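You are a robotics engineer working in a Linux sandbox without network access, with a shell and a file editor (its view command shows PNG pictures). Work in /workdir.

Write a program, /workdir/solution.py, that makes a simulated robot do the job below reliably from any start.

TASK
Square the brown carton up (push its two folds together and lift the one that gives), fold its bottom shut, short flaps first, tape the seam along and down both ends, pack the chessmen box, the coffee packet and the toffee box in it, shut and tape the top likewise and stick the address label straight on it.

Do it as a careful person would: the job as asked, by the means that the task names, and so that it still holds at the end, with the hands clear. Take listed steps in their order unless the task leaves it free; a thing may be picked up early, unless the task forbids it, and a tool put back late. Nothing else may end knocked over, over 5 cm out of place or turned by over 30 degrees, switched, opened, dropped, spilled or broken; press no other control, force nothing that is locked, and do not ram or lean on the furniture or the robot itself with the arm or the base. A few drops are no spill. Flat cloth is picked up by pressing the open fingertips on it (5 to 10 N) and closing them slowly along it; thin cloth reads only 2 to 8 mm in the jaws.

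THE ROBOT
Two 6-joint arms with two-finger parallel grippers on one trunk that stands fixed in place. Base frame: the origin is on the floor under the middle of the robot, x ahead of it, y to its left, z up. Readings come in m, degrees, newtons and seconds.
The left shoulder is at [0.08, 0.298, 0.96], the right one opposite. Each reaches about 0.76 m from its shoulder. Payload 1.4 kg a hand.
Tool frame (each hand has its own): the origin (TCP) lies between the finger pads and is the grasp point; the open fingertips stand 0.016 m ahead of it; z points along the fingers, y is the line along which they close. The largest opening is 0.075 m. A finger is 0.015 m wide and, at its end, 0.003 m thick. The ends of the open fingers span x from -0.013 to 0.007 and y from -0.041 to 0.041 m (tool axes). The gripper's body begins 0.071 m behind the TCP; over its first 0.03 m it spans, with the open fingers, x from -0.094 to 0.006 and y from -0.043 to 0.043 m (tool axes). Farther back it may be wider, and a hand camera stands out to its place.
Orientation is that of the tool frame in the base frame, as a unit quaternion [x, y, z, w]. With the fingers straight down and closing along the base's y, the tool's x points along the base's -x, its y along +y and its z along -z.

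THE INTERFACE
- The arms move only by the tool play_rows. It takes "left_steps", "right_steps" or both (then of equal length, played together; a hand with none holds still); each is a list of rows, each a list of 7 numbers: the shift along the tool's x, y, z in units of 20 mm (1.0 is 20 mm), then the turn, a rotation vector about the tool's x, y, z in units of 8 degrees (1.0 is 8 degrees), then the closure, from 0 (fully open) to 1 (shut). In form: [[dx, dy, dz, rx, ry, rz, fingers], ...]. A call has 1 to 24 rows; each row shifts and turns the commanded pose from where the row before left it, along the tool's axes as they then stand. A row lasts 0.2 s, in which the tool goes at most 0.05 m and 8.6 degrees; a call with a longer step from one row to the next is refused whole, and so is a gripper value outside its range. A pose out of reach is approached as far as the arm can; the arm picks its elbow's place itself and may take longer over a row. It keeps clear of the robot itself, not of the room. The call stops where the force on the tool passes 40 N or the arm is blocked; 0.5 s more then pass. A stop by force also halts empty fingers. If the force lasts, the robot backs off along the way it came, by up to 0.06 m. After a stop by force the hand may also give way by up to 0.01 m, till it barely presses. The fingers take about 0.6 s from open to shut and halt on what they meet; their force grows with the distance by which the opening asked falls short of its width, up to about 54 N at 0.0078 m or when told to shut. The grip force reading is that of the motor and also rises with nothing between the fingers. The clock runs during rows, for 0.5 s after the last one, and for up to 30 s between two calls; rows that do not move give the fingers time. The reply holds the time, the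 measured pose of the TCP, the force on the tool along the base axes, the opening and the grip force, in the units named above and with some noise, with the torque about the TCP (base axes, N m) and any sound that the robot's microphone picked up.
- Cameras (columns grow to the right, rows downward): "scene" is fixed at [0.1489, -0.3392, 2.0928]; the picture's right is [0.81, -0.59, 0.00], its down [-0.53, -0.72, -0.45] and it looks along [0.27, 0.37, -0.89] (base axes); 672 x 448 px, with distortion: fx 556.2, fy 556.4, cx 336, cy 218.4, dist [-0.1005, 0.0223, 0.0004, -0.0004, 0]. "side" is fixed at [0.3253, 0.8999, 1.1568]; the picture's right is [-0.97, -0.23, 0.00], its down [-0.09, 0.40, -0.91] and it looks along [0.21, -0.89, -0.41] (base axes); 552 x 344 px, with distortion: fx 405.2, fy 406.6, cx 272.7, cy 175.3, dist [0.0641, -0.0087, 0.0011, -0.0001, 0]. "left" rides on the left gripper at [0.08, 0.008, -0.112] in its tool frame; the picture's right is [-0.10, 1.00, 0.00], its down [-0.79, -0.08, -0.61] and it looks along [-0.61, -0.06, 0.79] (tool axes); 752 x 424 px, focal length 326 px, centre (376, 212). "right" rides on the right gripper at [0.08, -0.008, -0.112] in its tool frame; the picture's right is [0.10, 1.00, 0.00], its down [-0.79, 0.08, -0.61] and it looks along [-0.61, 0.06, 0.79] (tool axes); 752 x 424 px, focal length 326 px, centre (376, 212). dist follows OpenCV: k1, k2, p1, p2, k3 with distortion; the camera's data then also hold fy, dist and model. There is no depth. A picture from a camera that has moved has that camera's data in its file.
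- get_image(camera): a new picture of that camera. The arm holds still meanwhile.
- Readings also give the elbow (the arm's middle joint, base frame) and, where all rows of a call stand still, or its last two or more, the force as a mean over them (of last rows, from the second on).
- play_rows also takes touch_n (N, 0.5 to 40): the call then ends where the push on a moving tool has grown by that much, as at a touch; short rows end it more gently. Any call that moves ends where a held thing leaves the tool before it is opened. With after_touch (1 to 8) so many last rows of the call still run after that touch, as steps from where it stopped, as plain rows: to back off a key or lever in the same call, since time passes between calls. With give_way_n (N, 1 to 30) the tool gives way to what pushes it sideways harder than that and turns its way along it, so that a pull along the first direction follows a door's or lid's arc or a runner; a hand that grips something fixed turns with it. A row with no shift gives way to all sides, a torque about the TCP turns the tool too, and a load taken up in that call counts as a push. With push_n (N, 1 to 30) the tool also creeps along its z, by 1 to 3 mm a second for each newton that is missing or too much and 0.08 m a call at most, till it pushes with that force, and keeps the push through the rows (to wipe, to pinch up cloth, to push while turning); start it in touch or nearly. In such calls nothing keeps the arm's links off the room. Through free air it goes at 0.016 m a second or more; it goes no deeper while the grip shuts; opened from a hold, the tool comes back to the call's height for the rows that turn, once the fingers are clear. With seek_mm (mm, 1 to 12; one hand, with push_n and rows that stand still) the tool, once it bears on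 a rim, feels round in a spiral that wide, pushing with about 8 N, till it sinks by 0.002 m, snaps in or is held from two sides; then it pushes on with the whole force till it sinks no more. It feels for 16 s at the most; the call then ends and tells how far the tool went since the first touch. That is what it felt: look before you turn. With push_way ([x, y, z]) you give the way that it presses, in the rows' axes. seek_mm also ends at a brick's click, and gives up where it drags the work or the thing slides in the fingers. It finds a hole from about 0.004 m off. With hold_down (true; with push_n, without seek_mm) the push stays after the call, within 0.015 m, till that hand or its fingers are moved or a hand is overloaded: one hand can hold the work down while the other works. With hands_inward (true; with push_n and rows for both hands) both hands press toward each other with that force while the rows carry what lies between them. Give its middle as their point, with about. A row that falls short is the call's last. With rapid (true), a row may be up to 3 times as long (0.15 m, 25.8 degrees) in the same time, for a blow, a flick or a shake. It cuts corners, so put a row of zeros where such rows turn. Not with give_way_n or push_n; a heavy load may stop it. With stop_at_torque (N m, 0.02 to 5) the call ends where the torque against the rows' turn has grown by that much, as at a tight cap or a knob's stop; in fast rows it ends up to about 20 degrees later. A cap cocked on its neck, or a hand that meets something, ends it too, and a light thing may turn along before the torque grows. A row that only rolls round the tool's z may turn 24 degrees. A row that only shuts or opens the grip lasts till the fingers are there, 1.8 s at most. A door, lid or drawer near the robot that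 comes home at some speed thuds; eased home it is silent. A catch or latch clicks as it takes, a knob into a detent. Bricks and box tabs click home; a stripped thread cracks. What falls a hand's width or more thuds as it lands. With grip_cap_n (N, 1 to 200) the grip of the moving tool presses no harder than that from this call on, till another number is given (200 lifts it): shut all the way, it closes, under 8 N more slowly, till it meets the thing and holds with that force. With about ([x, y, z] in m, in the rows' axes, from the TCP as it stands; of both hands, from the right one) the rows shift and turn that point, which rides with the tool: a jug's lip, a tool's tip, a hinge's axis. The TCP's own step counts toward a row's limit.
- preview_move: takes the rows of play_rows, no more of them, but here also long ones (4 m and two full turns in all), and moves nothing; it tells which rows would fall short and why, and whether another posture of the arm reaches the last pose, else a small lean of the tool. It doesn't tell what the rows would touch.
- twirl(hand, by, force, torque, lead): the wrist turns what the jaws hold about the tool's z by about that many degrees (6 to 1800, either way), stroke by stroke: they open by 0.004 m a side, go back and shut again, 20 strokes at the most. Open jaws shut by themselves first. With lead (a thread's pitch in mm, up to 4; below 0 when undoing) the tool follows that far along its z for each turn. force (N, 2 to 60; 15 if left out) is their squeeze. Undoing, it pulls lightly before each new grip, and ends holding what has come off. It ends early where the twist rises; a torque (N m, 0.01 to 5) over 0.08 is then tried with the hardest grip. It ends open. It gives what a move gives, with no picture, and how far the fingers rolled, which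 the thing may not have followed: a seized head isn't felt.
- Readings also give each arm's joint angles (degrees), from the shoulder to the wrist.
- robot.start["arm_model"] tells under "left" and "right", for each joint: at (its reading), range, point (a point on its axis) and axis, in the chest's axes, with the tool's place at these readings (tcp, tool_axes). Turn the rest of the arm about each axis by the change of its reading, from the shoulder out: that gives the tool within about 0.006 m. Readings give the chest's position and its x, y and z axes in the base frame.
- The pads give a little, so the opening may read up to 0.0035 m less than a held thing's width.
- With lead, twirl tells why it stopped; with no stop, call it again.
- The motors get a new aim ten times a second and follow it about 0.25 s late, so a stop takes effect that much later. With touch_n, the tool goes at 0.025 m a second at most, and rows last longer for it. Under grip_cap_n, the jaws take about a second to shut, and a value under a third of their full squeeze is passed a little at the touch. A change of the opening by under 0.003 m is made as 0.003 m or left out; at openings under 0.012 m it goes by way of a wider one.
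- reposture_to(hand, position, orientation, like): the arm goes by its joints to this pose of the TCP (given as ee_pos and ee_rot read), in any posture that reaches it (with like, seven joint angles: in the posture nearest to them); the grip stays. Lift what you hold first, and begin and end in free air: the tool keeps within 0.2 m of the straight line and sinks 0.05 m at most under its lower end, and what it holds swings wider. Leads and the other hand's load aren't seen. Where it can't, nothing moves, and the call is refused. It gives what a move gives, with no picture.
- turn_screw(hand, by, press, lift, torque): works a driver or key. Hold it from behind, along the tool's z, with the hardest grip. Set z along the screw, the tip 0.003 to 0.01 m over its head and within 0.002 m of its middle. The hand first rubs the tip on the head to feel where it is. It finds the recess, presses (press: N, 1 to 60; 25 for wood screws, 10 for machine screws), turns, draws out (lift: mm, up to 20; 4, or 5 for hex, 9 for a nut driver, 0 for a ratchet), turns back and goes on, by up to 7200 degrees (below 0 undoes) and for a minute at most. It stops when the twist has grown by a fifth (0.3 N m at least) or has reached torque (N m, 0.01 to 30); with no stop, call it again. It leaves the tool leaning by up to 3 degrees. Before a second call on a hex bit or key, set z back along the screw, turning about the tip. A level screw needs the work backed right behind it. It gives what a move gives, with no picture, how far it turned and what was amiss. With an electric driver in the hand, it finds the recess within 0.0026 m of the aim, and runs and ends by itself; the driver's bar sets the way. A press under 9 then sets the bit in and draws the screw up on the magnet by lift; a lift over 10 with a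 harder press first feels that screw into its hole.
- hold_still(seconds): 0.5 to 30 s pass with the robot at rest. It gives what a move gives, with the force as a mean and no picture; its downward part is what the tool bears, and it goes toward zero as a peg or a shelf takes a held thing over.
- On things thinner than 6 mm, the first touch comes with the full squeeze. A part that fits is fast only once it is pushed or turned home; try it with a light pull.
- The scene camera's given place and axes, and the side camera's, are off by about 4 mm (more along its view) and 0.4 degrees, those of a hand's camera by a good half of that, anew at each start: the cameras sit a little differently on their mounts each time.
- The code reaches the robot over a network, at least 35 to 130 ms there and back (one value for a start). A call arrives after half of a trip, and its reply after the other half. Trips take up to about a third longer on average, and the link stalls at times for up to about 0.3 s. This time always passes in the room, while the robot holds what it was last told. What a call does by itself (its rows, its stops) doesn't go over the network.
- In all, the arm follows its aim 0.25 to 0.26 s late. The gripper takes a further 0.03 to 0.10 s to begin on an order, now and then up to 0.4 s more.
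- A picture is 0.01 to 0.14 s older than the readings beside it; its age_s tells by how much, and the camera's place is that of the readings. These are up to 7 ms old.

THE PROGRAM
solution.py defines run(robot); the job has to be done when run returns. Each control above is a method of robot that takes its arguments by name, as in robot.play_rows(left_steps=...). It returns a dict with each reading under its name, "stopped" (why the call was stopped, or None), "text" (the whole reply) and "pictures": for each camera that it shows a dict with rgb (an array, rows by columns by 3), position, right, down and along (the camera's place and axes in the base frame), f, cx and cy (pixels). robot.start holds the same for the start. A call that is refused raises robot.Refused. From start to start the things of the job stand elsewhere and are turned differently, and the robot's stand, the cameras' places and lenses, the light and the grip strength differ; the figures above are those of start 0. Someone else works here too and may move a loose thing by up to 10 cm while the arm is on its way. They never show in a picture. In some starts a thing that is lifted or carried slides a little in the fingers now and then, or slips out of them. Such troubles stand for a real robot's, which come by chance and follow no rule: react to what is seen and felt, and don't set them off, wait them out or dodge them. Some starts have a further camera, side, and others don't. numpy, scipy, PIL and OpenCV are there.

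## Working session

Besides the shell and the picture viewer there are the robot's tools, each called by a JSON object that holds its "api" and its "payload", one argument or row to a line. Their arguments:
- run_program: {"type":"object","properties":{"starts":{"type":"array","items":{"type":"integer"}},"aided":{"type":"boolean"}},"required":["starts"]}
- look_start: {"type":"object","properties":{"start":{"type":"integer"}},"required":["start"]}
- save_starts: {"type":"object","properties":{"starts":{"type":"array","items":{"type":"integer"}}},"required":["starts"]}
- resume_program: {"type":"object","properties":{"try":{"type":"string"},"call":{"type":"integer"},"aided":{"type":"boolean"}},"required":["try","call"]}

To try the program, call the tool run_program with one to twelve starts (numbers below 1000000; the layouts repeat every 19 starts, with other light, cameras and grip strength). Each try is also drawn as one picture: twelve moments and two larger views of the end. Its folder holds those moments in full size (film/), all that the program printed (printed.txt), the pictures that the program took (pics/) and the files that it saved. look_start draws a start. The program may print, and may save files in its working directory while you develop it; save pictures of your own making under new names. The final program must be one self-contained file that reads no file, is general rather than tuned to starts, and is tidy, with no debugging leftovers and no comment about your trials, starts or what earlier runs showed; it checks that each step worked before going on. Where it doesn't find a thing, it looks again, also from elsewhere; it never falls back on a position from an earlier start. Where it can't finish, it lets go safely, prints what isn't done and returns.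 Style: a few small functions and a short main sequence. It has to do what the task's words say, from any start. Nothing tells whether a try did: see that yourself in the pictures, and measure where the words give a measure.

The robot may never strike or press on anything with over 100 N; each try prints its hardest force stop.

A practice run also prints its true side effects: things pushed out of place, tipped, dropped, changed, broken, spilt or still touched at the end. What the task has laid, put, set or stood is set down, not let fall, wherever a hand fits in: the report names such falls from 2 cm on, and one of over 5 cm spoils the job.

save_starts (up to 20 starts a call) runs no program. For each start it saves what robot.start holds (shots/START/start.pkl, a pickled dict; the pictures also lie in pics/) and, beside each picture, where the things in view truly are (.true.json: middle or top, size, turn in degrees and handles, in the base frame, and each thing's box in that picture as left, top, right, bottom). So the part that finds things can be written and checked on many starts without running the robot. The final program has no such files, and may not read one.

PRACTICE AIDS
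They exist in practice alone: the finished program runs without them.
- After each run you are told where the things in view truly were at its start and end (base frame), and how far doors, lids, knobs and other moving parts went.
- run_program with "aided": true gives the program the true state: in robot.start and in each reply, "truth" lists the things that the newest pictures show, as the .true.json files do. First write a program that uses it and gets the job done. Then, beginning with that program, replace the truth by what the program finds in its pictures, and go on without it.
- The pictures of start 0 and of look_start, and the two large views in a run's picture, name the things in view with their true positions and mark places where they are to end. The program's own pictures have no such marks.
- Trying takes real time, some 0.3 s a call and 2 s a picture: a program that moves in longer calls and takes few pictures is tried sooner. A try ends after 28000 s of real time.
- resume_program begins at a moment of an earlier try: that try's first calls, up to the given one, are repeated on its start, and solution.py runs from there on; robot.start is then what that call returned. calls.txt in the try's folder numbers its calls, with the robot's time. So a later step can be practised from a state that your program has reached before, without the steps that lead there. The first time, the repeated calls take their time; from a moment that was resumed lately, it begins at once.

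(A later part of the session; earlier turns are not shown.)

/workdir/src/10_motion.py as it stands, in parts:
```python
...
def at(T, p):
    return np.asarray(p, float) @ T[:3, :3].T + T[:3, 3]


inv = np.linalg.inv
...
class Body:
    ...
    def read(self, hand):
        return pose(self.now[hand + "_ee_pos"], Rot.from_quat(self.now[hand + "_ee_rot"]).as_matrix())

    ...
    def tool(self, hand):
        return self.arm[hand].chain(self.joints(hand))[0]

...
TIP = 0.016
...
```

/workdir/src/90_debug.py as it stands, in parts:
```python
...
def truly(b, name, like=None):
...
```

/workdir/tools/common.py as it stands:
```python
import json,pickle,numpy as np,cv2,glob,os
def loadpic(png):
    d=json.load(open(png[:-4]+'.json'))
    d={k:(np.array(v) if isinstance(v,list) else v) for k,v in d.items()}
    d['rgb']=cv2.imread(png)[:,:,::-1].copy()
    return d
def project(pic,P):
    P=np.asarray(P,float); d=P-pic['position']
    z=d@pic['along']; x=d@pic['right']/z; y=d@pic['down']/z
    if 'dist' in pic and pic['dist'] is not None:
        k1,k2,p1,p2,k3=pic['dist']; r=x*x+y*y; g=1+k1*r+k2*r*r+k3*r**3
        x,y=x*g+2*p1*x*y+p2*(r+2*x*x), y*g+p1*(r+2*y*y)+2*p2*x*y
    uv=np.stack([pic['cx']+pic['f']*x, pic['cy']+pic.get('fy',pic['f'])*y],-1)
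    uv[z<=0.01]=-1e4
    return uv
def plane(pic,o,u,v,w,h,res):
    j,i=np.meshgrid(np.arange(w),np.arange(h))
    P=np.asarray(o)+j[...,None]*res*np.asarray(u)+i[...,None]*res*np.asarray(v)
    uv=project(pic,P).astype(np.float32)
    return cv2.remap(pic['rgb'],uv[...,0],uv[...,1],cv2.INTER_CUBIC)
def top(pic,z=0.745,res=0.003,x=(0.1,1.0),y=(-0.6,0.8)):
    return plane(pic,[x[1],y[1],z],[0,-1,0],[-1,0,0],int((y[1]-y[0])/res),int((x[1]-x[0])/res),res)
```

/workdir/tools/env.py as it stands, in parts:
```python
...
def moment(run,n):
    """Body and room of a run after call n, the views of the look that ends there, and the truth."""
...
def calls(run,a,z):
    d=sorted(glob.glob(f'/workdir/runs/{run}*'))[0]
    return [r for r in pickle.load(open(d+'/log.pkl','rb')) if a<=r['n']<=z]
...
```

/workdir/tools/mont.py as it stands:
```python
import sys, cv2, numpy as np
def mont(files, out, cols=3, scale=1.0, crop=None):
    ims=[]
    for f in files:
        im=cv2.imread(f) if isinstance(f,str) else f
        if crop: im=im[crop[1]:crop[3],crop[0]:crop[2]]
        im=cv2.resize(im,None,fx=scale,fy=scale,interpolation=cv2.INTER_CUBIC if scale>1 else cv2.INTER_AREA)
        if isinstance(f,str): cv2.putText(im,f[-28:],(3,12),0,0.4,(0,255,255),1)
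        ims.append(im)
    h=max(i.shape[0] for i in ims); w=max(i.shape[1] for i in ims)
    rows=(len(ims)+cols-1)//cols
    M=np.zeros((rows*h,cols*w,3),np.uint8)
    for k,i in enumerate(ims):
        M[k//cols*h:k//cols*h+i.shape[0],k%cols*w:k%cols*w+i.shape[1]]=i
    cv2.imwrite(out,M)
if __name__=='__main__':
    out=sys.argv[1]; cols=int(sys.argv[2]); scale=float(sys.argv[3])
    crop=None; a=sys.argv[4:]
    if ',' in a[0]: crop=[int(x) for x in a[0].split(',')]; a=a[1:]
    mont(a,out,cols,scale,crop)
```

```bash
cd /workdir; cat src/22_carton.py src/30_hand.py; sed -n '/== 3/,$p' runs/081_start68*/printed.txt | cut -c1-210 | head -120
```

```text
TABLE = 0.74
LONG, WIDE, CARD, FLAP = 0.22, 0.15, 0.0035, 0.075
RIM = (0.0507, 0.047)
TOP, SHUT = RIM[0] + CARD, (90, 90, 90, 90)


class Carton:
    """x runs along the seam and z along the tube. Sides 0 to 3 face -y, +x, +y and -x; folds are in degrees, inward."""

    colour, coloured = "brown", None

    def __init__(self, T, angle=90, under=(0, 0, 0, 0), over=(0, 0, 0, 0)):
        self.pose, self.angle, self.under, self.over = T, angle, np.array(under, float), np.array(over, float)

    def wall(self, side):
        """The frame at the middle of a wall's inner face, with y inward."""
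        middle = (-WIDE / 2 * turn(Z, self.angle) @ X, LONG / 2 * X)[side % 2]
        return self.pose @ spun(Z, side // 2 * 180) @ pose(middle, turn(Z, side % 2 * self.angle))

    def flap(self, side, fold=None, under=False):
        """The frame at the middle of a flap's crease, with y inward and z along the flap."""
        fold = (self.under if under else self.over)[side] if fold is None else fold
        return self.wall(side) @ spun(Y, 180 * under) @ pose(RIM[side % 2] * Z, turn(X, -fold))

    def boxes(self):
        return at(self.pose, panels(self.angle, tuple(self.under), tuple(self.over)))

    def moved(self, T):
        return Carton(T, self.angle, self.under, self.over)

    def stands(self):
        return abs(self.pose[2, 2]) > 0.7

    def solid(self):
        corners = at(inv(self.pose), self.boxes().reshape(-1, 3))
        return at(self.pose, [block(*zip(corners.min(0), corners.max(0)))])

    def varied(self, x):
        rise = abs(self.pose[2, 1]) * WIDE / 2 * np.diff(np.sin(np.radians([self.angle, self.angle + x[6]])))
        return Carton(up(self.pose @ nudge(x), rise), self.angle + x[6], self.under, self.over + x[7:])

    def spread(self):
        shut = self.over.min() > 80
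        return np.r_[Thing.spread(self), 8 if self.under.min() < 80 and not shut else 2, 0.001 + (1 + 8 * (self.over > 15)) * (not shut)]

    def __repr__(self):  # dbg
        return f"{self.pose[:3, 3].round(3)} yaw={heading(self.pose):.1f} z={self.pose[2, 2]:.2f} a={self.angle:.0f} un={self.under.round().astype(int)} ov={self.over.round().astype(int)}"  # dbg

    def renamed(self, R):
        """The same carton, described in that one of its frames which is nearest to these axes."""
        order = [2, 1, 0, 3]
        flipped = Carton(self.pose @ spun(X, 180), 180 - self.angle, self.over[order], self.under[order])
        turned = [Carton(c.pose @ spun(Z, 180), c.angle, np.roll(c.under, 2), np.roll(c.over, 2)) for c in (self, flipped)]
        return max([self, flipped] + turned, key=lambda c: np.sum(c.pose[:3, :3] * R))


@lru_cache
def panels(angle, under, over):
    """The walls and flaps as boxes in the carton's frame."""
    carton, boxes = Carton(np.eye(4), angle, under, over), []
    for side in range(4):
        half, rim = (LONG, WIDE)[side % 2] / 2, RIM[side % 2]
        boxes.append(at(carton.wall(side), block((-half, half), (-CARD, 0), (-rim, rim))))
        boxes += [at(carton.flap(side, under=end), block((0.003 - half, half - 0.003), (-CARD, 0), (0, FLAP))) for end in (True, False)]
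    return np.array(boxes)


def on_flap(along, out, skew, facing):
    """The tool's pose in a flap's frame, with the jaws on its two faces."""
    return tip((along, -CARD / 2, out), turn(Y, skew) @ aim(-Z, facing * X))


def grid(xs, ys, yaws):
    """Poses on the floor's plan; x and y are in centimetres."""
    turns = [turn(Z, yaw) for yaw in yaws]
    return [pose((x / 100, y / 100, 0), R) for x, y, R in product(xs, ys, turns)]


def effort(A, B):
    """A handicap for going from one pose to another."""
    return 3 * np.linalg.norm((A - B)[:2, 3]) + 0.25 * np.linalg.norm((A - B)[:3, :3])


def set_on(thing, T, lift=0.0):
    """The thing in this pose, but at the height where it rests on the table."""
    return thing.moved(up(T, TABLE + lift - thing.moved(T).boxes()[..., 2].min()))


def footprint(T, *spans):
    """A place on the table, as rectangles around a pose."""
    return Thing(up(T, TABLE - T[2, 3]), [block(x, y, (0, 0.15)) for x, y in spans])


def confirm(b, room, name, views=None):
    """Make sure, with the hand close by, that a thing is still where it was."""
    before = room.things[name]
    if not locate(room, name, views or look(b), [before]):
        room.lost.add(name)
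        raise Trouble(f"the {name} is out of sight")
    require(effort(before.pose, room.things[name].pose) < 0.1, f"the {name} has moved")
    return room.things[name]


def clamp(b, hand, width, force=200):
    b.grip(hand, 1, 6, grip_cap_n=force)
    require(0.85 * width - 0.002 < b.opening(hand) < width + 0.006, f"the {hand} hand has no proper grip")
    b.clamped[hand] = b.opening(hand)


def let_go(b, room, hand, gap):
    room.held.pop(hand, None)
    b.load[hand] = (0, Z)
    b.grip(hand, max(0, 1 - gap / 0.075), 3)


def pick(b, room, hand, name, grip):
    """Take the gun or a good from above and lift it a little."""
    weight, force = (2, 16) if name in GOODS else (3, 200)
    b.closure[hand] = 0 if name in GOODS else 0.3
    room.travel(hand, up(room.things[name].pose @ grip, 0.055), keep=0.02, rest=1)
    thing = confirm(b, room, name)
    b.move(**{hand: [up(thing.pose @ grip, 0.05), thing.pose @ grip]}, speed=0.07)
    clamp(b, hand, thing.size[1], force)
    check(b, room, "gripped")
    room.homes.setdefault(name, thing.pose)
    room.lost.add(name)
    room.held[hand], b.load[hand] = (name, grip), (weight, at(inv(grip), thing.parts.mean((0, 1))))
    b.move(**{hand: up(thing.pose @ grip, 0.025)}, speed=0.08)


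def put(b, room, hand, T):
    name, grip = room.held[hand]
    thing = set_on(room.things[name], T)
    room.travel(hand, up(thing.pose @ grip, 0.025), keep=0.015, speed=0.15)
    b.move(**{hand: thing.pose @ grip}, speed=0.05)
    check(b, room, "put")
    room.things[name] = thing
    let_go(b, room, hand, thing.size[1] + 0.03)
    b.move(**{hand: up(thing.pose @ grip, 0.055)}, speed=0.1)


def from_above(grip, *poses):
    return [up(T @ grip, z) for T in poses for z in (0.055, 0)]


def pressers(hand, points):
    """Options for pressing on these points with the edge of the shut fingers."""
    side = 1 if hand == "left" else -1
    for azimuth, tilt, facing in product(range(-30, 121, 15), (25, 40, 52, 62), (1, -1)):
        R = turn(Z, -side * azimuth) @ turn(Y, -tilt) @ turn(Z, 90 * facing) @ DOWN
        way = [tip(p, R, (0, -0.003 * facing, TIP)) for p in points]
        yield {hand: way + [back(way[0], 0.03), back(way[-1], 0.03)]}, tilt / 150 + abs(azimuth - 75) / 300, way


def drag(b, room, name, goal, spots, force):
    """Slide a thing toward the goal by fingertips on these spots of it, pressed down with this force."""
    thing, ways = room.things[name], {}
    poses = [blend(thing.pose, goal, s) for s in np.linspace(0, 1, 5)]
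    for hand, spot in spots.items():
        ways[hand] = require(room.choose(pressers(hand, [at(T, spot) for T in poses]), ("fingers", name), gap=0), f"the {name} is out of reach")
        b.closure[hand] = 1
        room.travel(hand, back(ways[hand][0], 0.03), keep=0.02, rest=1)
    confirm(b, room, name)
    room.things[name] = thing.moved(goal)
    b.move(**{h: [w[0], Step(w[0], -force * Z)] + [Step(B, force * (0.5 * unit((B - A)[:3, 3] + 1e-4 * Z) - Z)) for A, B in zip(w, w[1:])]
              for h, w in ways.items()}, speed=0.06)
    check(b, room, "dragged")
    b.move(**{h: [w[-1], back(w[-1], 0.03)] for h, w in ways.items()}, speed=0.08, rest=1)
    find(b, room, name, *(thing.moved(T) for T in poses[::-1]))
    rest(b, room, *spots)
== 3 square the carton #126 t=261 cpu=39
  see #131 carton met=0.99/1 [0.45  0.181 0.746] yaw=-89.3 z=-0.00 a=2 un=[0 0 0 0] ov=[0 0 0 0] err=[3 3 0] 0.1 a0
  see #137 carton met=1.03/1 [0.45  0.181 0.746] yaw=-89.1 z=0.00 a=2 un=[0 0 0 0] ov=[0 0 0 0] err=[3 3 0] 0.4 a-0
 (2, 6) #143 [0.448 0.186 0.746] yaw=-89.2 z=-0.00 a=2 un=[0 0 0 0] ov=[0 0 0 0] | l [0 1 2] 0d F=[ 2 13 10] o=0.0 | r [ 2 11  6] 3d F=[-9 -7  2] o=75.0 
   span 0.3612 0.0011
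 (7, 22) #144 [0.448 0.147 0.746] yaw=-87.3 z=0.00 a=2 un=[0 0 0 0] ov=[0 0 0 0] | l [ -7 -63  33] 18d F=[-8 -4  2] o=0.0 | r [ 3 66 45] 19d F=[ 8  4 -2] o=75.0 
 (30, 8) #145 [0.448 0.147 0.746] yaw=-87.3 z=-0.00 a=2 un=[0 0 0 0] ov=[0 0 0 0] | l [ -5 -28  15] 8d F=[-6 -4  1] o=0.0 | r [ 3 24 10] 6d F=[2 1 1] o=75.0 
 (100, 4) #146 [0.448 0.147 0.746] yaw=-87.3 z=-0.00 a=2 un=[0 0 0 0] ov=[0 0 0 0] | l [ -2 -11   6] 4d F=[-1  0 -1] o=0.0 | r [ 2  8 -1] 2d F=[-9 -6 -1] o=75.0 
 on top #148 [0.448 0.148 0.746] yaw=-87.3 z=-0.00 a=2 un=[0 0 0 0] ov=[0 0 0 0] | l [ 0 -5  3] 2d F=[-2 -2  3] o=0.0 | r [-17 -19 -21] 7d F=[5 5 0] o=75.0 
 over #152 [0.448 0.148 0.746] yaw=-87.3 z=-0.00 a=2 un=[0 0 0 0] ov=[0 0 0 0] | r [-18 -24 -33] 8d F=[3 3 1] o=75.0 
  see #159 carton met=0.87/5 [0.451 0.15  0.746] yaw=-87.1 z=0.00 a=2 un=[0 0 0 0] ov=[0 0 0 0] err=[3 2 0] 0.2 a0
Trouble: the carton doesn't stay square
   at step/square/require #159 [74.8, 75.0] 
  see #164 carton met=1.00/1 [0.451 0.15  0.746] yaw=-87.1 z=0.00 a=2 un=[0 0 0 0] ov=[0 0 0 0] err=[3 2 0] 0.2 a0
  see #170 carton met=1.01/1 [0.451 0.151 0.746] yaw=-86.9 z=0.00 a=2 un=[0 0 0 0] ov=[0 0 0 0] err=[ 3  3 -1] 0.4 a-0
 dragged #171 [0.44  0.177 0.747] yaw=-93.3 z=-0.00 a=2 un=[0 0 0 0] ov=[0 0 0 0] | l [ 4  5 -3] 2d F=[-5 -4  7] o=0.0 | r [-3 -1 -1] 1d F=[ 4 -3 10] o=0.0 
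  see #176 carton met=1.01/5 [0.443 0.18  0.746] yaw=-92.6 z=-0.00 a=2 un=[0 0 0 0] ov=[0 0 0 0] err=[3 3 0] 0.4 a-0
  see #186 carton met=1.04/1 [0.442 0.18  0.746] yaw=-92.9 z=0.00 a=2 un=[0 0 0 0] ov=[ 0  0 -1 -1] err=[2 3 0] 0.2 a-0
 (2, 6) #192 [0.44  0.182 0.746] yaw=-92.8 z=0.00 a=2 un=[0 0 0 0] ov=[0 0 0 0] | l [ 0 -1  2] 0d F=[ 5 10  6] o=0.0 | r [3 8 5] 2d F=[ 8  0 -1] o=75.0 
   span 0.3614 0.0015
 (7, 22) #193 [0.44  0.181 0.753] yaw=-92.4 z=-0.00 a=7 un=[0 0 0 0] ov=[0 0 0 0] | l [-2 -8  3] 2d F=[ 6 26  6] o=0.0 | r [ 2 13  7] 3d F=[  5 -20   1] o=75.0 
 (30, 8) #194 [0.441 0.188 0.779] yaw=-92.5 z=0.00 a=28 un=[0 0 0 0] ov=[0 0 0 0] | l [-1 -4  1] 1d F=[ 7 11 -4] o=0.0 | r [3 4 0] 1d F=[-4 -8  0] o=75.0 
 (100, 4) #195 [0.438 0.146 0.823] yaw=-93.8 z=-0.00 a=106 un=[0 0 0 4] ov=[0 0 0 0] | l [ 1 -1  0] 1d F=[-1  7 -1] o=0.0 | r [1 6 7] 2d F=[ -8 -10   5] o=74.8 
 on top #197 [0.439 0.142 0.817] yaw=-94.0 z=0.00 a=101 un=[0 0 0 2] ov=[0 0 0 0] | l [ 1  1 -2] 0d F=[ 0 -1 -1] o=0.0 | r [ 9 -2  4] 3d F=[-1 -2 15] o=74.5 
 over #201 [0.433 0.155 0.796] yaw=-91.6 z=-0.00 a=135 un=[0 0 0 1] ov=[0 0 0 0] | r [ 0 -1 -6] 1d F=[-3 -3 11] o=74.8 
  see #208 carton met=1.00/5 [0.434 0.107 0.818] yaw=-91.6 z=-0.00 a=92 un=[0 0 0 0] ov=[0 0 0 0] err=[2 2 0] 0.1 a-0
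== 4 stand it up #208 t=419 cpu=48
  see #213 carton met=1.00/1 [0.434 0.107 0.818] yaw=-91.6 z=-0.00 a=92 un=[0 0 0 0] ov=[0 0 0 0] err=[2 2 0] 0.1 a-0
  see #218 carton met=0.99/1 [0.435 0.106 0.818] yaw=-91.7 z=-0.00 a=93 un=[0 0 0 0] ov=[0 0 0 0] err=[3 1 0] -0.0 a0
   low way 0 (1.0, 0.1)
 stood #224 [0.452 0.088 0.869] yaw=43.6 z=1.00 a=90 un=[0 1 1 0] ov=[-1  0  0  0] | r [2 0 0] 0d F=[ 0 -1  2] o=2.7 
  see #230 carton met=0.91/1 [0.457 0.087 0.866] yaw=43.7 z=1.00 a=90 un=[0 0 0 0] ov=[0 0 0 0] err=[ 3  1 -1] 0.0 a-1
== 5 shut and tape the bottom #230 t=445 cpu=50
  see #237 carton met=0.89/1 [0.457 0.088 0.866] yaw=44.2 z=1.00 a=90 un=[0 0 0 0] ov=[0 1 0 0] err=[ 3  2 -1] 0.5 a-1
  see #242 carton met=0.86/1 [0.457 0.087 0.866] yaw=44.1 z=1.00 a=90 un=[0 0 0 0] ov=[1 1 0 0] err=[ 3  1 -1] 0.5 a-1
 held #244 [0.456 0.084 0.867] yaw=43.9 z=1.00 a=90 un=[0 1 1 0] ov=[0 0 0 0] | r [2 0 0] 0d F=[1 1 0] o=2.5 
 flap 1 #253 [0.442 0.058 0.866] yaw=44.2 z=1.00 a=109 un=[ 3  1 -1  0] ov=[-11  35   0   0] | l [31 12 19] 9d F=[1 4 9] o=0.0 | r [ 1 -4 -1] 1d F=[ 0 -3  4] o=2.7 
 flap 3 #257 [0.523 0.097 0.866] yaw=41.5 z=1.00 a=40 un=[ 1  1 -4  0] ov=[ 0 11 -7  3] | l [-2 -7  7] 3d F=[-5  2 15] o=0.0 | r [ 4 -4 -1] 2d F=[ 3 -2  1] o=2.7 
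 astride #261 [0.476 0.083 0.866] yaw=30.3 z=1.00 a=78 un=[-6  1  3  0] ov=[-2 18 -2 12] | l [-1  1 -1] 0d F=[-1  0  1] o=0.0 | r [24 13 35] 8d F=[-4  0 21] o=27.6 
 started #262 [0.474 0.088 0.866] yaw=32.5 z=1.00 a=76 un=[-7  1  3  0] ov=[-1 18 -2 13] | l [-6  0 -8] 2d F=[-2  1  2] o=0.0 | r [20 19 34] 8d F=[ 1 -3 20] o=27.7 
   lag 0.004
 flap 2 #263 [0.48  0.083 0.866] yaw=32.5 z=1.00 a=74 un=[-1  1 -3  0] ov=[-1 18 -2 13] | l [-14   3 -12] 4d F=[-5  1  9] o=0.0 | r [25 11 35] 8d F=[-2 -5 21] o=27.9 
 again #266 [0.532 0.102 0.867] yaw=16.2 z=1.00 a=42 un=[-3  1  0  0] ov=[-32  14  -9   9] | l [-33  16 -43] 12d F=[-3  3  2] o=0.0 | r [25 11 29] 8d F=[ 2 -1 13] o=28.6 
   went on after: stopped in row 5 (right hand): the held thing left the tool; the comma
 shut #278 [0.584 0.131 0.801] yaw=56.3 z=0.06 a=46 un=[1 1 0 0] ov=[ 0 14 -8 -2] | l [ 0  0 -1] 0d F=[-3 -1 -2] o=0.0 | r [-18 -35 -56] 15d F=[-1  0  1] o=74.9 
  see #286 carton met=0.08/3 [0.458 0.079 0.866] yaw=41.6 z=1.00 a=90 un=[0 0 0 0] ov=[90 90 90 90] err=[-126  -52   65] -14.7 a44
  see #286 carton met=0.08/3 [0.458 0.079 0.866] yaw=41.6 z=1.00 a=90 un=[0 0 0 0] ov=[90 90 90 90] err=[-126  -52   65] -14.7 a44
  see #295 carton met=0.10/3 [0.456 0.087 0.866] yaw=36.4 z=1.00 a=89 un=[0 0 0 0] ov=[90 90 90 90] err=[-128  -44   65] -19.8 a44
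Trouble: the carton isn't found
   at step/tape/find/require #295 [74.8, 75.0] 
  see #301 carton met=0.10/6 [0.554 0.06  0.866] yaw=-32.6 z=1.00 a=89 un=[0 0 0 0] ov=[90 90 90 90] err=[-30 -72  64] -88.8 a43
  see #305 carton met=0.10/6 [0.554 0.059 0.866] yaw=-32.6 z=1.00 a=89 un=[0 0 0 0] ov=[90 90 90 90] err=[-30 -72  64] -88.7 a43
  see #305 carton met=0.09/6 [0.458 0.076 0.866] yaw=41.8 z=1.00 a=89 un=[0 0 0 0] ov=[90 90 90 90] err=[-127  -55   64] -14.4 a43
  see #320 carton met=0.09/6 [0.457 0.078 0.866] yaw=41.5 z=1.00 a=89 un=[0 0 0 0] ov=[90 90 90 90] err=[-128  -53   64] -14.7 a43
Trouble: the carton isn't found
   at review/find/require #320 [74.8, 75.0] 
  see #325 carton met=0.09/6 [0.554 0.059 0.866] yaw=-32.5 z=1.00 a=89 un=[0 0 0 0] ov=[90 90 90 90] err=[-30 -72  64] -88.6 a43
  see #329 carton met=0.09/6 [0.554 0.059 0.866] yaw=-32.5 z=1.00 a=89 un=[0 0 0 0] ov=[90 90 90 90] err=[-30 -72  64] -88.7 a43
  see #329 carton met=0.08/6 [0.458 0.077 0.866] yaw=40.4 z=1.00 a=90 un=[0 0 0 0] ov=[90 90 90 90] err=[-126  -55   64] -15.8 a44
  see #344 carton met=0.08/6 [0.456 0.076 0.866] yaw=41.2 z=1.00 a=88 un=[0 0 0 0] ov=[90 90 90 90] err=[-128  -55   64] -15.0 a42
Trouble: the carton isn't found
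   at review/find/require #344 [74.8, 75.0] 
  see #349 carton met=0.10/6 [0.554 0.059 0.866] yaw=-32.5 z=1.00 a=89 un=[0 0 0 0] ov=[90 90 90 90] err=[-30 -72  64] -88.7 a43
  see #353 carton met=0.11/6 [0.554 0.059 0.866] yaw=-32.7 z=1.00 a=90 un=[0 0 0 0] ov=[90 90 90 90] err=[-30 -72  64] -88.9 a44
  see #353 carton met=0.09/6 [0.653 0.153 0.866] yaw=-120.5 z=1.00 a=89 un=[0 0 0 0] ov=[90 90 90 90] err=[69 21 64] 3.3 a43
  see #368 carton met=0.08/6 [0.457 0.081 0.866] yaw=41.5 z=1.00 a=90 un=[0 0 0 0] ov=[90 90 90 90] err=[-127  -51   64] -14.7 a44
Trouble: the carton isn't found
   at review/find/require #368 [74.8, 75.0] 
  see #373 carton met=0.10/6 [0.457 0.079 0.866] yaw=40.1 z=1.00 a=90 un=[0 0 0 0] ov=[90 90 90 90] err=[-127  -52   64] -16.1 a44
  see #377 carton met=0.10/6 [0.554 0.059 0.866] yaw=-32.5 z=1.00 a=89 un=[0 0 0 0] ov=[90 90 90 90] err=[-30 -72  64] -88.7 a43
  see #377 carton met=0.09/6 [0.457 0.078 0.866] yaw=41.4 z=1.00 a=90 un=[0 0 0 0] ov=[90 90 90 90] err=[-127  -54   64] -14.7 a44
  see #392 carton met=0.08/6 [0.457 0.076 0.866] yaw=42.1 z=1.00 a=89 un=[0 0 0 0] ov=[90 90 90 90] err=[-127  -55   64] -14.1 a43
Trouble: the carton isn't found
   at review/find/require #392 [74.8, 75.0] 
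Not done: shut and tape the bottom; lay the carton on its side; stand it on its bottom; pack the chessmen box; pack the coffee packet; pack the toffee box; shut and tape the top; stick the label on; put the tap
  see #397 carton met=0.11/6 [0.554 0.059 0.866] yaw=-32.7 z=1.00 a=90 un=[0 0 0 0] ov=[90 90 90 90] err=[-30 -72  64] -88.9 a44
  see #401 carton met=0.11/6 [0.554 0.059 0.866] yaw=-32.6 z=1.00 a=90 un=[0 0 0 0] ov=[90 90 90 90] err=[-30 -72  64] -88.7 a44
  see #401 carton met=0.07/6 [0.653 0.153 0.866] yaw=-119.5 z=1.00 a=89 un=[0 0 0 0] ov=[90 90 90 90] err=[69 21 64] 4.3 a43
  see #416 carton met=0.07/6 [0.459 0.077 0.866] yaw=42.4 z=1.00 a=90 un=[0 0 0 0] ov=[90 90 90 90] err=[-125  -54   64] -13.8 a44
Trouble: the carton isn't found
   at review/find/require #416 [74.8, 75.0] 
  see #421 carton met=0.10/6 [0.554 0.06  0.866] yaw=-32.7 z=1.00 a=89 un=[0 0 0 0] ov=[90 90 90 90] err=[-30 -72  64] -88.9 a43
  see #425 carton met=0.09/6 [0.458 0.078 0.866] yaw=42.2 z=1.00 a=89 un=[0 0 0 0] ov=[90 90 90 90] err=[-126  -53   64] -14.0 a43
  see #425 carton met=0.09/6 [0.458 0.078 0.866] yaw=42.2 z=1.00 a=89 un=[0 0 0 0] ov=[90 90 90 90] err=[-126  -53   64] -14.0 a43
  see #440 carton met=0.07/6 [0.458 0.084 0.866] yaw=40.2 z=1.00 a=90 un=[0 0 0 0] ov=[90 90 90 90] err=[-126  -47   64] -16.0 a44
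Trouble: the carton isn't found
   at review/find/require #440 [74.8, 75.0] 
  see #445 carton met=0.11/6 [0.554 0.059 0.866] yaw=-32.7 z=1.00 a=89 un=[0 0 0 0] ov=[90 90 90 90] err=[-30 -72  64] -88.9 a43
  see #449 carton met=0.10/6 [0.554 0.059 0.866] yaw=-32.7 z=1.00 a=89 un=[0 0 0 0] ov=[90 90 90 90] err=[-30 -72  64] -88.9 a43
  see #449 carton met=0.09/6 [0.457 0.083 0.866] yaw=39.8 z=1.00 a=89 un=[0 0 0 0] ov=[90 90 90 90] err=[-127  -48   64] -16.4 a43
  see #464 carton met=0.10/6 [0.458 0.082 0.866] yaw=39.7 z=1.00 a=90 un=[0 0 0 0] ov=[90 90 90 90] err=[-126  -49   64] -16.5 a44
Trouble: the carton isn't found
   at review/find/require #464 [74.8, 75.0] 
  see #469 carton met=0.10/6 [0.555 0.06  0.866] yaw=-32.7 z=1.00 a=89 un=[0 0 0 0] ov=[90 90 90 90] err=[-30 -72  64] -88.9 a43
  see #473 carton met=0.10/6 [0.457 0.082 0.866] yaw=39.7 z=1.00 a=89 un=[0 0 0 0] ov=[90 90 90 90] err=[-127  -49   64] -16.4 a43
  see #473 carton met=0.10/6 [0.457 0.082 0.866] yaw=39.7 z=1.00 a=89 un=[0 0 0 0] ov=[90 90 90 90] err=[-127  -49   64] -16.4 a43
  see #488 carton met=0.08/6 [0.458 0.082 0.866] yaw=39.8 z=1.00 a=90 un=[0 0 0 0] ov=[90 90 90 90] err=[-126  -49   64] -16.4 a44
Trouble: the carton isn't found
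   at review/find/require #488 [74.8, 75.0] 
  see #493 carton met=0.10/6 [0.554 0.059 0.866] yaw=-32.5 z=1.00 a=89 un=[0 0 0 0] ov=[90 90 90 90] err=[-30 -72  64] -88.7 a43
  see #497 carton met=0.10/6 [0.554 0.059 0.866] yaw=-32.5 z=1.00 a=89 un=[0 0 0 0] ov=[90 90 90 90] err=[-30 -72  64] -88.7 a43
  see #497 carton met=0.09/6 [0.458 0.081 0.866] yaw=40.7 z=1.00 a=90 un=[0 0 0 0] ov=[90 90 90 90] err=[-127  -51   64] -15.5 a44
  see #512 carton met=0.08/6 [0.458 0.08  0.866] yaw=40.9 z=1.00 a=90 un=[0 0 0 0] ov=[90 90 90 90] err=[-126  -51   64] -15.3 a44
Trouble: the carton isn't found
   at review/find/require #512 [74.8, 75.0] 
                                                                                                                                                                                                                  
```

```bash
cd /workdir; cat tools/env.py | head -150; sed -n 240,258p runs/081_start68/calls.txt | cut -c1-200
```

```text
import sys,glob; sys.path.insert(0,'/workdir/tools')
from common import *
from mont import mont
for f in sorted(glob.glob('/workdir/src/*.py')): exec(compile(open(f).read(),f,'exec'))
class Fake:
    Refused=ValueError
    def __init__(s,n): s.start=pickle.load(open(f'/workdir/shots/{n}/start.pkl','rb'))
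def truth0(s):
    T={}
    for c in ['scene','left','right','side']:
        for t in json.load(open(f'/workdir/shots/{s}/pics/000_{c}.true.json'))['things']: T[t['name']]=t
    return T
def line(im,pic,P,col=(0,255,0),closed=True,s=1):
    P=np.array(P); 
    if closed: P=np.vstack([P,P[:1]])
    for a,c in zip(P,P[1:]):
        uv=project(pic,np.linspace(a,c,12))
        for u,v in zip(uv,uv[1:]):
            if abs(u).max()<3000 and abs(v).max()<3000: cv2.line(im,tuple((((u+.5)*s-.5)*16).astype(int)),tuple((((v+.5)*s-.5)*16).astype(int)),col,1,cv2.LINE_AA,4)
def rect(t,z=None):
    T=pose(t['centre'],turn(Z,t['yaw'])); a,c,h=np.array(t['size'])/2
    return at(T,[[a,c,h],[-a,c,h],[-a,-c,h],[a,-c,h]])
def draw(view,boxes,col=(0,255,0),im=None,local=False):
    if im is None: im=np.clip(view.rgb[:,:,::-1]*(0.6+0.4*view.free[...,None]),0,255).astype(np.uint8).copy()
    B=boxes if local else view.local(boxes)
    w,n=outline(view,B,2)
    for u in view.pixels(w@B.reshape(-1,3)):
        if 0<=u[0]<im.shape[1]-1 and 0<=u[1]<im.shape[0]-1: im[int(round(u[1])),int(round(u[0]))]=col
    return im
def rd(r,h): return pose(r[h+'_ee_pos'],Rot.from_quat(r[h+'_ee_rot']).as_matrix())
def jq(r,h): return np.array(r[h+'_joint angles'])[[0,1,3,4,5,6]]
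def vec(T): return np.r_[T[:3,3]*1000,np.degrees(Rot.from_matrix(T[:3,:3]).as_rotvec())]
def flat0(s):
    T=truth0(s)
    return true_carton(T)[0]
def runpics(run,cam=None):
    """Views of a run's own pictures, hand cameras corrected by begin()'s offsets."""
    d=sorted(glob.glob(f'/workdir/runs/{run}*'))[0]; b=begin(Fake(16)); out=[]
    files=[f for f in sorted(glob.glob(d+'/pics/*.png'),key=lambda f:int(os.path.basename(f).split('_')[0])) if '/000_' not in f]
    L=pickle.load(open(d+'/log.pkl','rb')); files=files[-sum(r['name']=='get_image' for r in L):]
    for r in L:
        if 'left_ee_pos' in r: b.now=r
        if r['name']=='get_image':
            f=files.pop(0); p=loadpic(f); c=r['args']['camera']
            if c in HANDS:
                T=b.tool(c)@inv(b.read(c))@View(p).given; p.update(position=T[:3,3],right=T[:3,0],down=T[:3,1],along=T[:3,2])
            p.update(file=f,cam=c,now=b.now,truth={t['name']:t for t in r.get('truth') or []})
            if cam in(None,c): out.append(p)
    return out
def startviews(s):
    b=Body(Fake(s)); b.picture=lambda c:b.now['pictures'][c]
    return b,[View(b,c) for c in b.mount]
def draw(view,boxes,col=(0,255,0),im=None):
    if im is None: im=np.clip(170*view.rgb[:,:,::-1]*(1-0.5*view.hidden[...,None]*[1,1,0]),0,255).astype(np.uint8).copy()
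    B=view.local(boxes); w,n=outline(view,B,2)
    for u in view.pixels(w@B.reshape(-1,3)):
        if 0<=u[0]<im.shape[1]-1 and 0<=u[1]<im.shape[0]-1: cv2.circle(im,(int(round(u[0])),int(round(u[1]))),1,col,-1)
    return im
def sheet(ims,cols,w=500,f='/workdir/v/a.png'):
    ims=[cv2.resize(i,(w,int(w*i.shape[0]/i.shape[1])),interpolation=cv2.INTER_AREA) for i in ims]; h=max(i.shape[0] for i in ims)
    S=np.zeros((h*-(-len(ims)//cols),w*cols,3),np.uint8)
    for k,i in enumerate(ims): S[k//cols*h:k//cols*h+i.shape[0],k%cols*w:k%cols*w+w]=i
    cv2.imwrite(f,S)
def true_things(T):
    out={}
    for n,m in MODELS.items():
        t=T.get(dict(gun='red tape gun',label='address label').get(n,n))
        if n=='carton': P,a,f=true_carton(T); out[n]=Carton(P,a,*f)
        elif t: out[n]=m.moved(pose(t['centre'],turn(Z,t['yaw']+90*(n=='label')))@pose((-0.093,-0.017,0) if n=='gun' else (0,0,0)))
    return out
def err(a,t):
    D=a.pose[:3,:3]@t.pose[:3,:3].T; return np.r_[(a.pose-t.pose)[:3,3]*1000,(np.degrees(np.arctan2(D[1,0],D[0,0]))+90)%180-90]
def runviews(d,b=None):
    """Views of a whole run's pictures."""
    d='/workdir/runs/'+d; s=int(d.split('start')[1]); b=b or Body(Fake(s%19)); out=[]; T=truth0(s%19)
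    files=sorted(glob.glob(d+'/pics/*.png'),key=lambda f:int(os.path.basename(f).split('_')[0]))
    L=pickle.load(open(d+'/log.pkl','rb')); files=files[-sum(r['name']=='get_image' for r in L):]
    for r in L:
        if 'left_ee_pos' in r: b.now=r
        if r['name']=='get_image':
            f=files.pop(0); b.picture=lambda c:loadpic(f); out.append(View(b,r['args']['camera'])); out[-1].file=f
            T.update({t['name']:t for t in r.get('truth') or []})
    return b,out,T
def survey68(s):
    C=pickle.load(open('/workdir/v/cal68.pkl','rb'))[s]; b=Body(Fake(s))
    for h in HANDS: b.arm[h].offset,b.arm[h].shift=C[0][h]
    b.mount=C[1]; b,V,T=runviews(f'068_start{s}',b); return b,V,T,Carton(C[2],2)
def world(s):
    b=Body(Fake(s)); C=pickle.load(open('/workdir/v/cal68.pkl','rb'))[s]; room=Room(b)
    for h in HANDS: b.arm[h].adjust(C[0][h][0],np.r_[C[0][h][1],0,0,0])
    W=pickle.load(open('/workdir/v/worlds.pkl','rb'))[s]
    room.things={n:Carton(P,2) if n=='carton' else MODELS[n].moved(P) if n in MODELS else Thing(P,p) for n,(P,p) in W.items()}
    room.things['chessmen box']=true_things(truth0(s))['chessmen box']
    room.things['feeder']=Thing(room.things['label'].pose,FEEDER)
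    return b,room
def why(room,ways,skip=('carton','gun',*GOODS),gap=0.075):
    out=[]
    for h,P in ways.items():
        g=room.gauge(h,(*skip,*HANDS),gap); out.append(h[0]+': '+' '.join(f"{min(m,80-abs(q[4]-90)):.0f}/{min(99,g(q)*1000):.0f}" for q,m in map(room.body.arm[h].solve,P)))
    return ' | '.join(out)
def moment(run,n):
    """Body and room of a run after call n, the views of the look that ends there, and the truth."""
    d=sorted(glob.glob(f'/workdir/runs/{run}*'))[0]; st=revive(pickle.loads(pickle.load(open(d+'/states.pkl','rb'))[n]))
    [a.adjust(a.offset,np.r_[a.shift,0,0,0]) for a in st["body"]["arm"].values() if hasattr(a,"shift")]
    b=object.__new__(Body); vars(b).update(st['body']); room=Room(b); vars(room).update(st['room'])
    L=pickle.load(open(d+'/log.pkl','rb')); I=[r for r in L if r['name']=='get_image']
    files=sorted(glob.glob(d+'/pics/*.png'),key=lambda f:int(os.path.basename(f).split('_')[0]))[-len(I):]; V=[]; T={}
    for r in L:
        if r['n']>n: break
        if 'left_ee_pos' in r: b.now=r
        T.update({t['name']:t for t in r.get('truth') or []})
        V=V+[(r['args']['camera'],files[[i['n'] for i in I].index(r['n'])])] if r['name']=='get_image' else []
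    views=[]
    for c,f in V: b.picture=lambda c:loadpic(f); views.append(View(b,c)); views[-1].file=f
    b.robot=type('R',(),dict(truth=list(T.values()),n=n)); return b,room,views,T
def crop(view,p,r=0.2,w=330,im=None):
    """A square cut-out around a point."""
    im=cv2.imread(view.file) if im is None else im; u=view.project(np.array(p,float)); s=view.focal[0]*r/view.local(p)[2]
    return cv2.warpAffine(im,np.array([[2*s/w,0,u[0]-s],[0,2*s/w,u[1]-s]]),(w,w),flags=cv2.WARP_INVERSE_MAP|cv2.INTER_CUBIC)
def crops(moments,r=0.2,w=330,name='carton',cols=None):
    ims=[]
    for run,n in moments:
        b,room,V,T=moment(run,n); t=truly(b,name) or room.things[name]
        ims+=[cv2.putText(crop(v,t.pose[:3,3],r,w),f'{run[-2:]} #{n} {v.camera}',(3,12),0,0.45,(0,255,255),1) for v in V]
    sheet(ims,cols or len(V),w)
def calls(run,a,z):
    d=sorted(glob.glob(f'/workdir/runs/{run}*'))[0]
    return [r for r in pickle.load(open(d+'/log.pkl','rb')) if a<=r['n']<=z]
_world=world
def world(s):
    if s<19: return _world(s)
    st=revive(pickle.load(open(f'/workdir/v/states/{s}.pkl','rb'))); b=Body(Fake(s%19)); vars(b).update(st['body']); room=Room(b); vars(room).update(st['room'])
    room.things={n:MODELS[n].moved(t.pose) if n in MODELS else t for n,t in room.things.items()}
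    return b,room
def plan(room,extra=(),s=600):
    """Top view."""
    im=np.full((int(0.9*s),int(1.4*s),3),255,np.uint8); px=lambda p:np.int32(np.c_[(0.85-p[:,1])*s,(1-p[:,0])*s])
    for x in np.arange(0.2,1,0.1): cv2.putText(im,f'{x:.1f}',(0,int((1-x)*s)+4),0,0.35,(0,0,0))
    for y in np.arange(-0.5,0.85,0.1): cv2.putText(im,f'{y:.1f}',(int((0.85-y)*s)-8,10),0,0.35,(0,0,0))
    for col,D in (((0,160,0),room.places),((0,0,0),room.things),((0,0,255),dict(enumerate(extra)))):
        for n,t in D.items():
            for B in t.solid(): cv2.polylines(im,[cv2.convexHull(px(B))],True,col,1)
            cv2.putText(im,str(n)[:4],tuple(px(t.solid()[0]).mean(0).astype(int)-[12,0]),0,0.35,col)
    return im
240 455.3 s get_image
241 455.5 s get_image
242 455.7 s get_image
243 457.6 s play_rows
244 459.7 s play_rows
245 462.4 s play_rows
246 464.0 s play_rows
247 466.4 s play_rows
248 469.3 s play_rows
249 470.6 s play_rows
250 471.8 s play_rows
251 473.1 s play_rows
252 478.6 s play_rows
253 483.7 s play_rows
254 494.3 s hold_still
255 497.2 s play_rows
256 501.2 s play_rows
257 505.1 s play_rows
258 506.7 s play_rows
```

```bash
cd /workdir; for r in runs/081_* runs/078_*; do echo $r; grep -E "^ (flap 1|flap 3|astride|started|flap 2|again|shut) " $r/printed.txt | sed 's/  */ /g; s/ z=1.00//; s/un=\[[^]]*\] //; s/F=\[[^]]*\] //g; s/\[0\.[^]]*\] yaw=[-0-9.]*//' | grep -E "flap 1|flap 3" | cut -c1-130; done
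```

```text
runs/081_start57
 flap 1 #197  a=84 ov=[-11 152 0 0] | l [11 -5 11] 3d o=0.0 | r [ 1 -1 0] 1d o=2.7 
 flap 3 #201  a=87 ov=[ 0 94 0 98] | l [ 0 -4 2] 1d o=0.0 | r [2 0 1] 1d o=2.7 
 flap 1 #497  a=93 ov=[-10 149 1 0] | l [ 5 -3 3] 1d o=0.0 | r [ 1 1 -1] 1d o=2.7 
 flap 3 #501  a=93 ov=[ 0 91 0 94] | l [-2 0 2] 1d o=0.0 | r [ 0 3 -1] 0d o=2.5 
runs/081_start58
 flap 1 #230  a=85 ov=[-11 148 0 0] | l [ 10 -10 8] 4d o=0.0 | r [1 0 0] 0d o=2.7 
 flap 3 #234  a=87 ov=[ 0 91 0 96] | l [ 1 -2 2] 1d o=0.0 | r [ 0 -1 1] 1d o=2.7 
 flap 1 #531  a=93 ov=[-10 151 1 0] | l [ 6 -1 4] 2d o=0.0 | r [-1 -2 0] 1d o=2.7 
 flap 3 #535  a=93 ov=[ 0 92 0 94] | l [-1 3 2] 0d o=0.0 | r [-1 1 1] 0d o=2.7 
runs/081_start61
 flap 1 #228  a=85 ov=[-11 145 0 0] | l [ 7 -10 6] 3d o=0.0 | r [2 1 1] 1d o=2.6 
 flap 3 #232  a=87 ov=[ 0 91 0 97] | l [ 0 -4 1] 2d o=0.0 | r [5 1 1] 1d o=2.6 
 flap 1 #556  a=93 ov=[-10 151 0 0] | l [ 5 -4 2] 2d o=0.0 | r [ 4 -2 -2] 1d o=2.4 
 flap 3 #560  a=92 ov=[ 0 92 -1 94] | l [-3 -1 1] 1d o=0.0 | r [ 3 0 -1] 0d o=2.4 
runs/081_start62
 flap 1 #263  a=85 ov=[-12 149 0 1] | l [ 9 -12 8] 4d o=0.0 | r [-2 0 -3] 0d o=2.7 
 flap 3 #267  a=87 ov=[-1 92 0 98] | l [ 0 -2 2] 1d o=0.0 | r [ 1 -1 1] 1d o=2.7 
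 flap 1 #578  a=90 ov=[-11 151 1 0] | l [ 5 -3 3] 2d o=0.0 | r [ 0 -1 -4] 1d o=2.7 
 flap 3 #582  a=90 ov=[ 0 92 0 96] | l [-4 -1 -1] 0d o=0.0 | r [ 0 0 -3] 1d o=2.7 
runs/081_start64
 flap 1 #245  a=85 ov=[-11 150 0 0] | l [11 -8 10] 3d o=0.0 | r [ 1 -1 0] 1d o=2.5 
 flap 3 #249  a=87 ov=[ 0 93 0 96] | l [ 0 -4 3] 1d o=0.0 | r [ 2 -1 2] 1d o=2.5 
 flap 1 #546  a=90 ov=[-10 154 1 0] | l [ 8 -3 5] 2d o=0.0 | r [-1 -3 0] 1d o=2.5 
 flap 3 #550  a=90 ov=[ 0 94 1 96] | l [-3 0 0] 0d o=0.0 | r [-1 -2 0] 1d o=2.5 
runs/081_start66
 flap 1 #351  a=85 ov=[-11 149 0 0] | l [ 9 -13 8] 4d o=0.0 | r [-2 -1 1] 0d o=2.4 
 flap 3 #355  a=87 ov=[ 0 92 0 96] | l [ 0 -2 3] 1d o=0.0 | r [ 1 -1 2] 1d o=2.4 
 flap 1 #652  a=92 ov=[-10 152 1 0] | l [ 6 -5 4] 2d o=0.0 | r [ 1 -3 0] 1d o=2.4 
 flap 3 #656  a=92 ov=[ 0 92 1 96] | l [-4 -2 0] 1d o=0.0 | r [ 0 -2 0] 1d o=2.4 
runs/081_start67
 flap 1 #213  a=85 ov=[-12 149 0 0] | l [ 10 -13 7] 5d o=0.0 | r [-3 4 0] 1d o=2.6 
 flap 3 #217  a=87 ov=[-1 91 0 98] | l [2 0 2] 1d o=0.0 | r [1 1 1] 1d o=2.6 
 flap 1 #533  a=92 ov=[-11 150 1 0] | l [ 6 -5 2] 2d o=0.0 | r [1 0 0] 1d o=2.6 
 flap 3 #537  a=92 ov=[ 0 91 1 91] | l [-4 -2 3] 1d o=0.0 | r [0 1 0] 1d o=2.6 
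runs/081_start68
 flap 1 #253  a=109 ov=[-11 35 0 0] | l [31 12 19] 9d o=0.0 | r [ 1 -4 -1] 1d o=2.7 
 flap 3 #257  a=40 ov=[ 0 11 -7 3] | l [-2 -7 7] 3d o=0.0 | r [ 4 -4 -1] 2d o=2.7 
runs/081_start70
 flap 1 #245  a=85 ov=[-12 149 0 0] | l [ 9 -10 8] 4d o=0.0 | r [-1 1 2] 1d o=2.7 
 flap 3 #249  a=87 ov=[ 0 93 0 98] | l [ 2 -2 1] 1d o=0.0 | r [1 0 2] 1d o=2.7 
 flap 1 #595  a=92 ov=[-11 153 1 0] | l [ 8 -1 3] 2d o=0.0 | r [ 1 -2 3] 1d o=2.7 
 flap 3 #599  a=92 ov=[ 0 93 0 96] | l [-2 0 0] 1d o=0.0 | r [1 0 2] 1d o=2.7 
runs/081_start71
 flap 1 #225  a=85 ov=[-11 149 0 0] | l [ 9 -12 8] 4d o=0.0 | r [-2 0 2] 0d o=2.5 
 flap 3 #229  a=87 ov=[ 0 91 0 97] | l [ 2 -3 1] 1d o=0.0 | r [ 1 -1 2] 1d o=2.5 
runs/081_start72
 flap 1 #212  a=84 ov=[-11 154 0 0] | l [10 -8 7] 3d o=0.0 | r [-2 -1 1] 1d o=2.7 
 flap 3 #216  a=87 ov=[ 0 95 0 96] | l [ 2 -3 2] 1d o=0.0 | r [ 1 -1 2] 1d o=2.7 
 flap 1 #681  a=92 ov=[-10 157 1 0] | l [10 1 3] 2d o=0.0 | r [ 2 -3 -1] 1d o=2.7 
 flap 3 #685  a=92 ov=[ 0 96 0 94] | l [-2 2 1] 1d o=0.0 | r [ 1 -1 -1] 1d o=2.7 
runs/081_start75
 flap 1 #195  a=84 ov=[-11 154 0 0] | l [12 -4 9] 3d o=0.0 | r [ 0 -1 0] 1d o=2.7 
 flap 3 #199  a=87 ov=[ 0 95 0 96] | l [ 0 -3 1] 1d o=0.0 | r [0 0 0] 1d o=2.7 
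 flap 1 #526  a=93 ov=[-11 149 1 0] | l [ 6 -5 2] 2d o=0.0 | r [-3 1 -1] 1d o=2.4 
 flap 3 #530  a=92 ov=[ 0 91 1 95] | l [ 0 -3 -1] 0d o=0.0 | r [-2 2 0] 0d o=2.4 
runs/078_start38
runs/078_start39
 flap 1 #221  a=85 ov=[-11 147 0 0] | l [11 -9 7] 4d o=0.0 | r [0 0 0] 1d o=2.4 
 flap 3 #225  a=87 ov=[ 0 90 0 95] | l [ 2 -3 3] 1d o=0.0 | r [ 3 -1 0] 1d o=2.4 
runs/078_start40
runs/078_start42
runs/078_start43
runs/078_start44
runs/078_start46
runs/078_start47
 flap 1 #198  a=85 ov=[-11 146 0 0] | l [10 -8 7] 3d o=0.0 | r [-2 2 -2] 1d o=2.7 
 flap 3 #202  a=87 ov=[ 0 89 0 96] | l [-2 -6 4] 2d o=0.0 | r [ 1 -1 0] 1d o=2.7 
runs/078_start49
runs/078_start50
runs/078_start55
 flap 1 #182  a=86 ov=[-11 142 0 0] | l [ 9 -11 6] 3d o=0.0 | r [4 3 3] 1d o=2.5 
 flap 3 #186  a=87 ov=[ 0 87 0 95] | l [ 0 -4 3] 1d o=0.0 | r [4 2 5] 1d o=2.5 
runs/078_start56
```

```bash
cd /workdir; cat > /tmp/a.py <<'E'
exec(open('/workdir/tools/env.py').read())
def seq(run,a,z):
    for r in calls(run,a,z):
        if r['name']=='get_image': continue
        b,room,V,T=moment(run,r['n'])
        b.robot.truth=r.get('truth') or []
        c=truly(b,'carton',room.things['carton'])
        if c is None: print(r['n'],'no truth'); continue
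        tp=lambda h:(at(inv(c.pose),at(b.tool(h),TIP*Z))*1000).round().astype(int)
        print(r['n'],c,'L',tp('left'),round(r['left_opening']*1000,1),np.round(r['left_ft_force']),'R',tp('right'),r.get('stopped'))
seq('081_start68',244,254)
seq('081_start70',236,246)
E
python3 /tmp/a.py
```

```text
244 [0.456 0.084 0.867] yaw=43.9 z=1.00 a=90 un=[0 1 1 0] ov=[0 0 0 0] L [ 83 282 145] 75.0 [1. 1. 0.] R [-25 -76 104] None
245 [0.456 0.084 0.867] yaw=44.0 z=1.00 a=90 un=[0 1 1 0] ov=[0 0 0 0] L [114  27 136] 53.1 [ 7. -1.  3.] R [-25 -76 104] None
246 [0.456 0.084 0.867] yaw=44.0 z=1.00 a=90 un=[0 1 1 0] ov=[0 0 0 0] L [114  -3  98] 53.1 [3. 1. 2.] R [-25 -76 104] None
247 [0.456 0.084 0.867] yaw=43.9 z=1.00 a=90 un=[0 1 1 0] ov=[0 0 0 0] L [115  -3  98] 2.5 [-1.  1.  0.] R [-26 -76 104] None
248 [0.455 0.084 0.867] yaw=44.8 z=1.00 a=89 un=[0 1 0 0] ov=[-10  50   0   0] L [74 -2 80] 2.5 [1. 0. 2.] R [-27 -88 103] None
249 [0.455 0.084 0.867] yaw=44.1 z=1.00 a=90 un=[0 1 0 0] ov=[ 0 30  0  0] L [88 -3 91] 2.5 [-4.  2.  0.] R [-26 -76 104] None
250 [0.456 0.084 0.867] yaw=44.1 z=1.00 a=90 un=[0 1 0 0] ov=[ 0 22  0  0] L [88 -3 92] 29.5 [-0.  1. -2.] R [-26 -76 105] None
251 [0.456 0.084 0.867] yaw=44.0 z=1.00 a=90 un=[0 1 1 0] ov=[ 0 22  0  0] L [ 70  26 126] 29.5 [ 3. -1. -1.] R [-25 -76 105] None
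252 [0.456 0.084 0.866] yaw=43.9 z=1.00 a=90 un=[0 1 1 0] ov=[ 0 22  0  0] L [122 -39 103] 0.0 [ 1. -1.  3.] R [-25 -76 105] None
253 [0.442 0.058 0.866] yaw=44.2 z=1.00 a=109 un=[ 3  1 -1  0] ov=[-11  35   0   0] L [153  -7  10] 0.0 [1. 4. 9.] R [ -1 -81 102] None
254 [0.442 0.058 0.866] yaw=44.2 z=1.00 a=109 un=[ 3  1 -1  0] ov=[-11  35   0   0] L [153  -8  10] 0.0 [1. 4. 9.] R [ -1 -81 103] None
236 [0.418 0.15  0.866] yaw=48.7 z=1.00 a=90 un=[0 1 1 0] ov=[0 0 0 0] L [ 82 203 146] 75.0 [ 0. -1.  0.] R [-37 -71 107] None
237 [0.418 0.15  0.866] yaw=48.7 z=1.00 a=90 un=[0 1 1 0] ov=[0 0 0 0] L [108  30 140] 53.1 [5. 0. 2.] R [-37 -71 107] None
238 [0.418 0.15  0.866] yaw=48.8 z=1.00 a=90 un=[0 1 1 0] ov=[0 0 0 0] L [107  -1 100] 53.1 [-0. -0.  2.] R [-37 -72 107] None
239 [0.418 0.15  0.867] yaw=48.7 z=1.00 a=90 un=[0 1 1 0] ov=[1 0 0 0] L [107  -1  98] 2.7 [-2.  1. -1.] R [-37 -71 107] None
240 [0.417 0.15  0.867] yaw=49.9 z=1.00 a=90 un=[0 1 1 0] ov=[-10  49   0   0] L [68  0 81] 2.7 [ 5. -0.  1.] R [-38 -84 105] None
241 [0.418 0.15  0.867] yaw=49.0 z=1.00 a=90 un=[0 1 1 0] ov=[ 0 30  0  0] L [82 -1 91] 2.7 [-3.  1.  0.] R [-36 -72 107] None
242 [0.418 0.15  0.867] yaw=48.9 z=1.00 a=90 un=[0 1 1 0] ov=[ 0 22  0  0] L [82 -1 93] 29.7 [-2.  1. -0.] R [-36 -72 107] None
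243 [0.418 0.15  0.867] yaw=48.9 z=1.00 a=90 un=[0 1 1 0] ov=[ 0 22  0  0] L [ 62  30 125] 29.7 [ 1.  0. -0.] R [-36 -72 106] None
244 [0.418 0.15  0.866] yaw=48.8 z=1.00 a=90 un=[0 1 1 0] ov=[ 0 22  0  0] L [114 -38 103] 0.0 [-7. -1. -3.] R [-36 -72 107] None
245 [0.42  0.159 0.867] yaw=49.3 z=1.00 a=85 un=[2 1 1 0] ov=[-12 149   0   0] L [ 77 -20   0] 0.0 [-4. -6.  9.] R [-45 -87 105] None
246 [0.42  0.159 0.867] yaw=49.3 z=1.00 a=85 un=[2 1 1 0] ov=[-12 151   0   0] L [ 78 -20  -1] 0.0 [-3. -5.  6.] R [-45 -86 105] None
```

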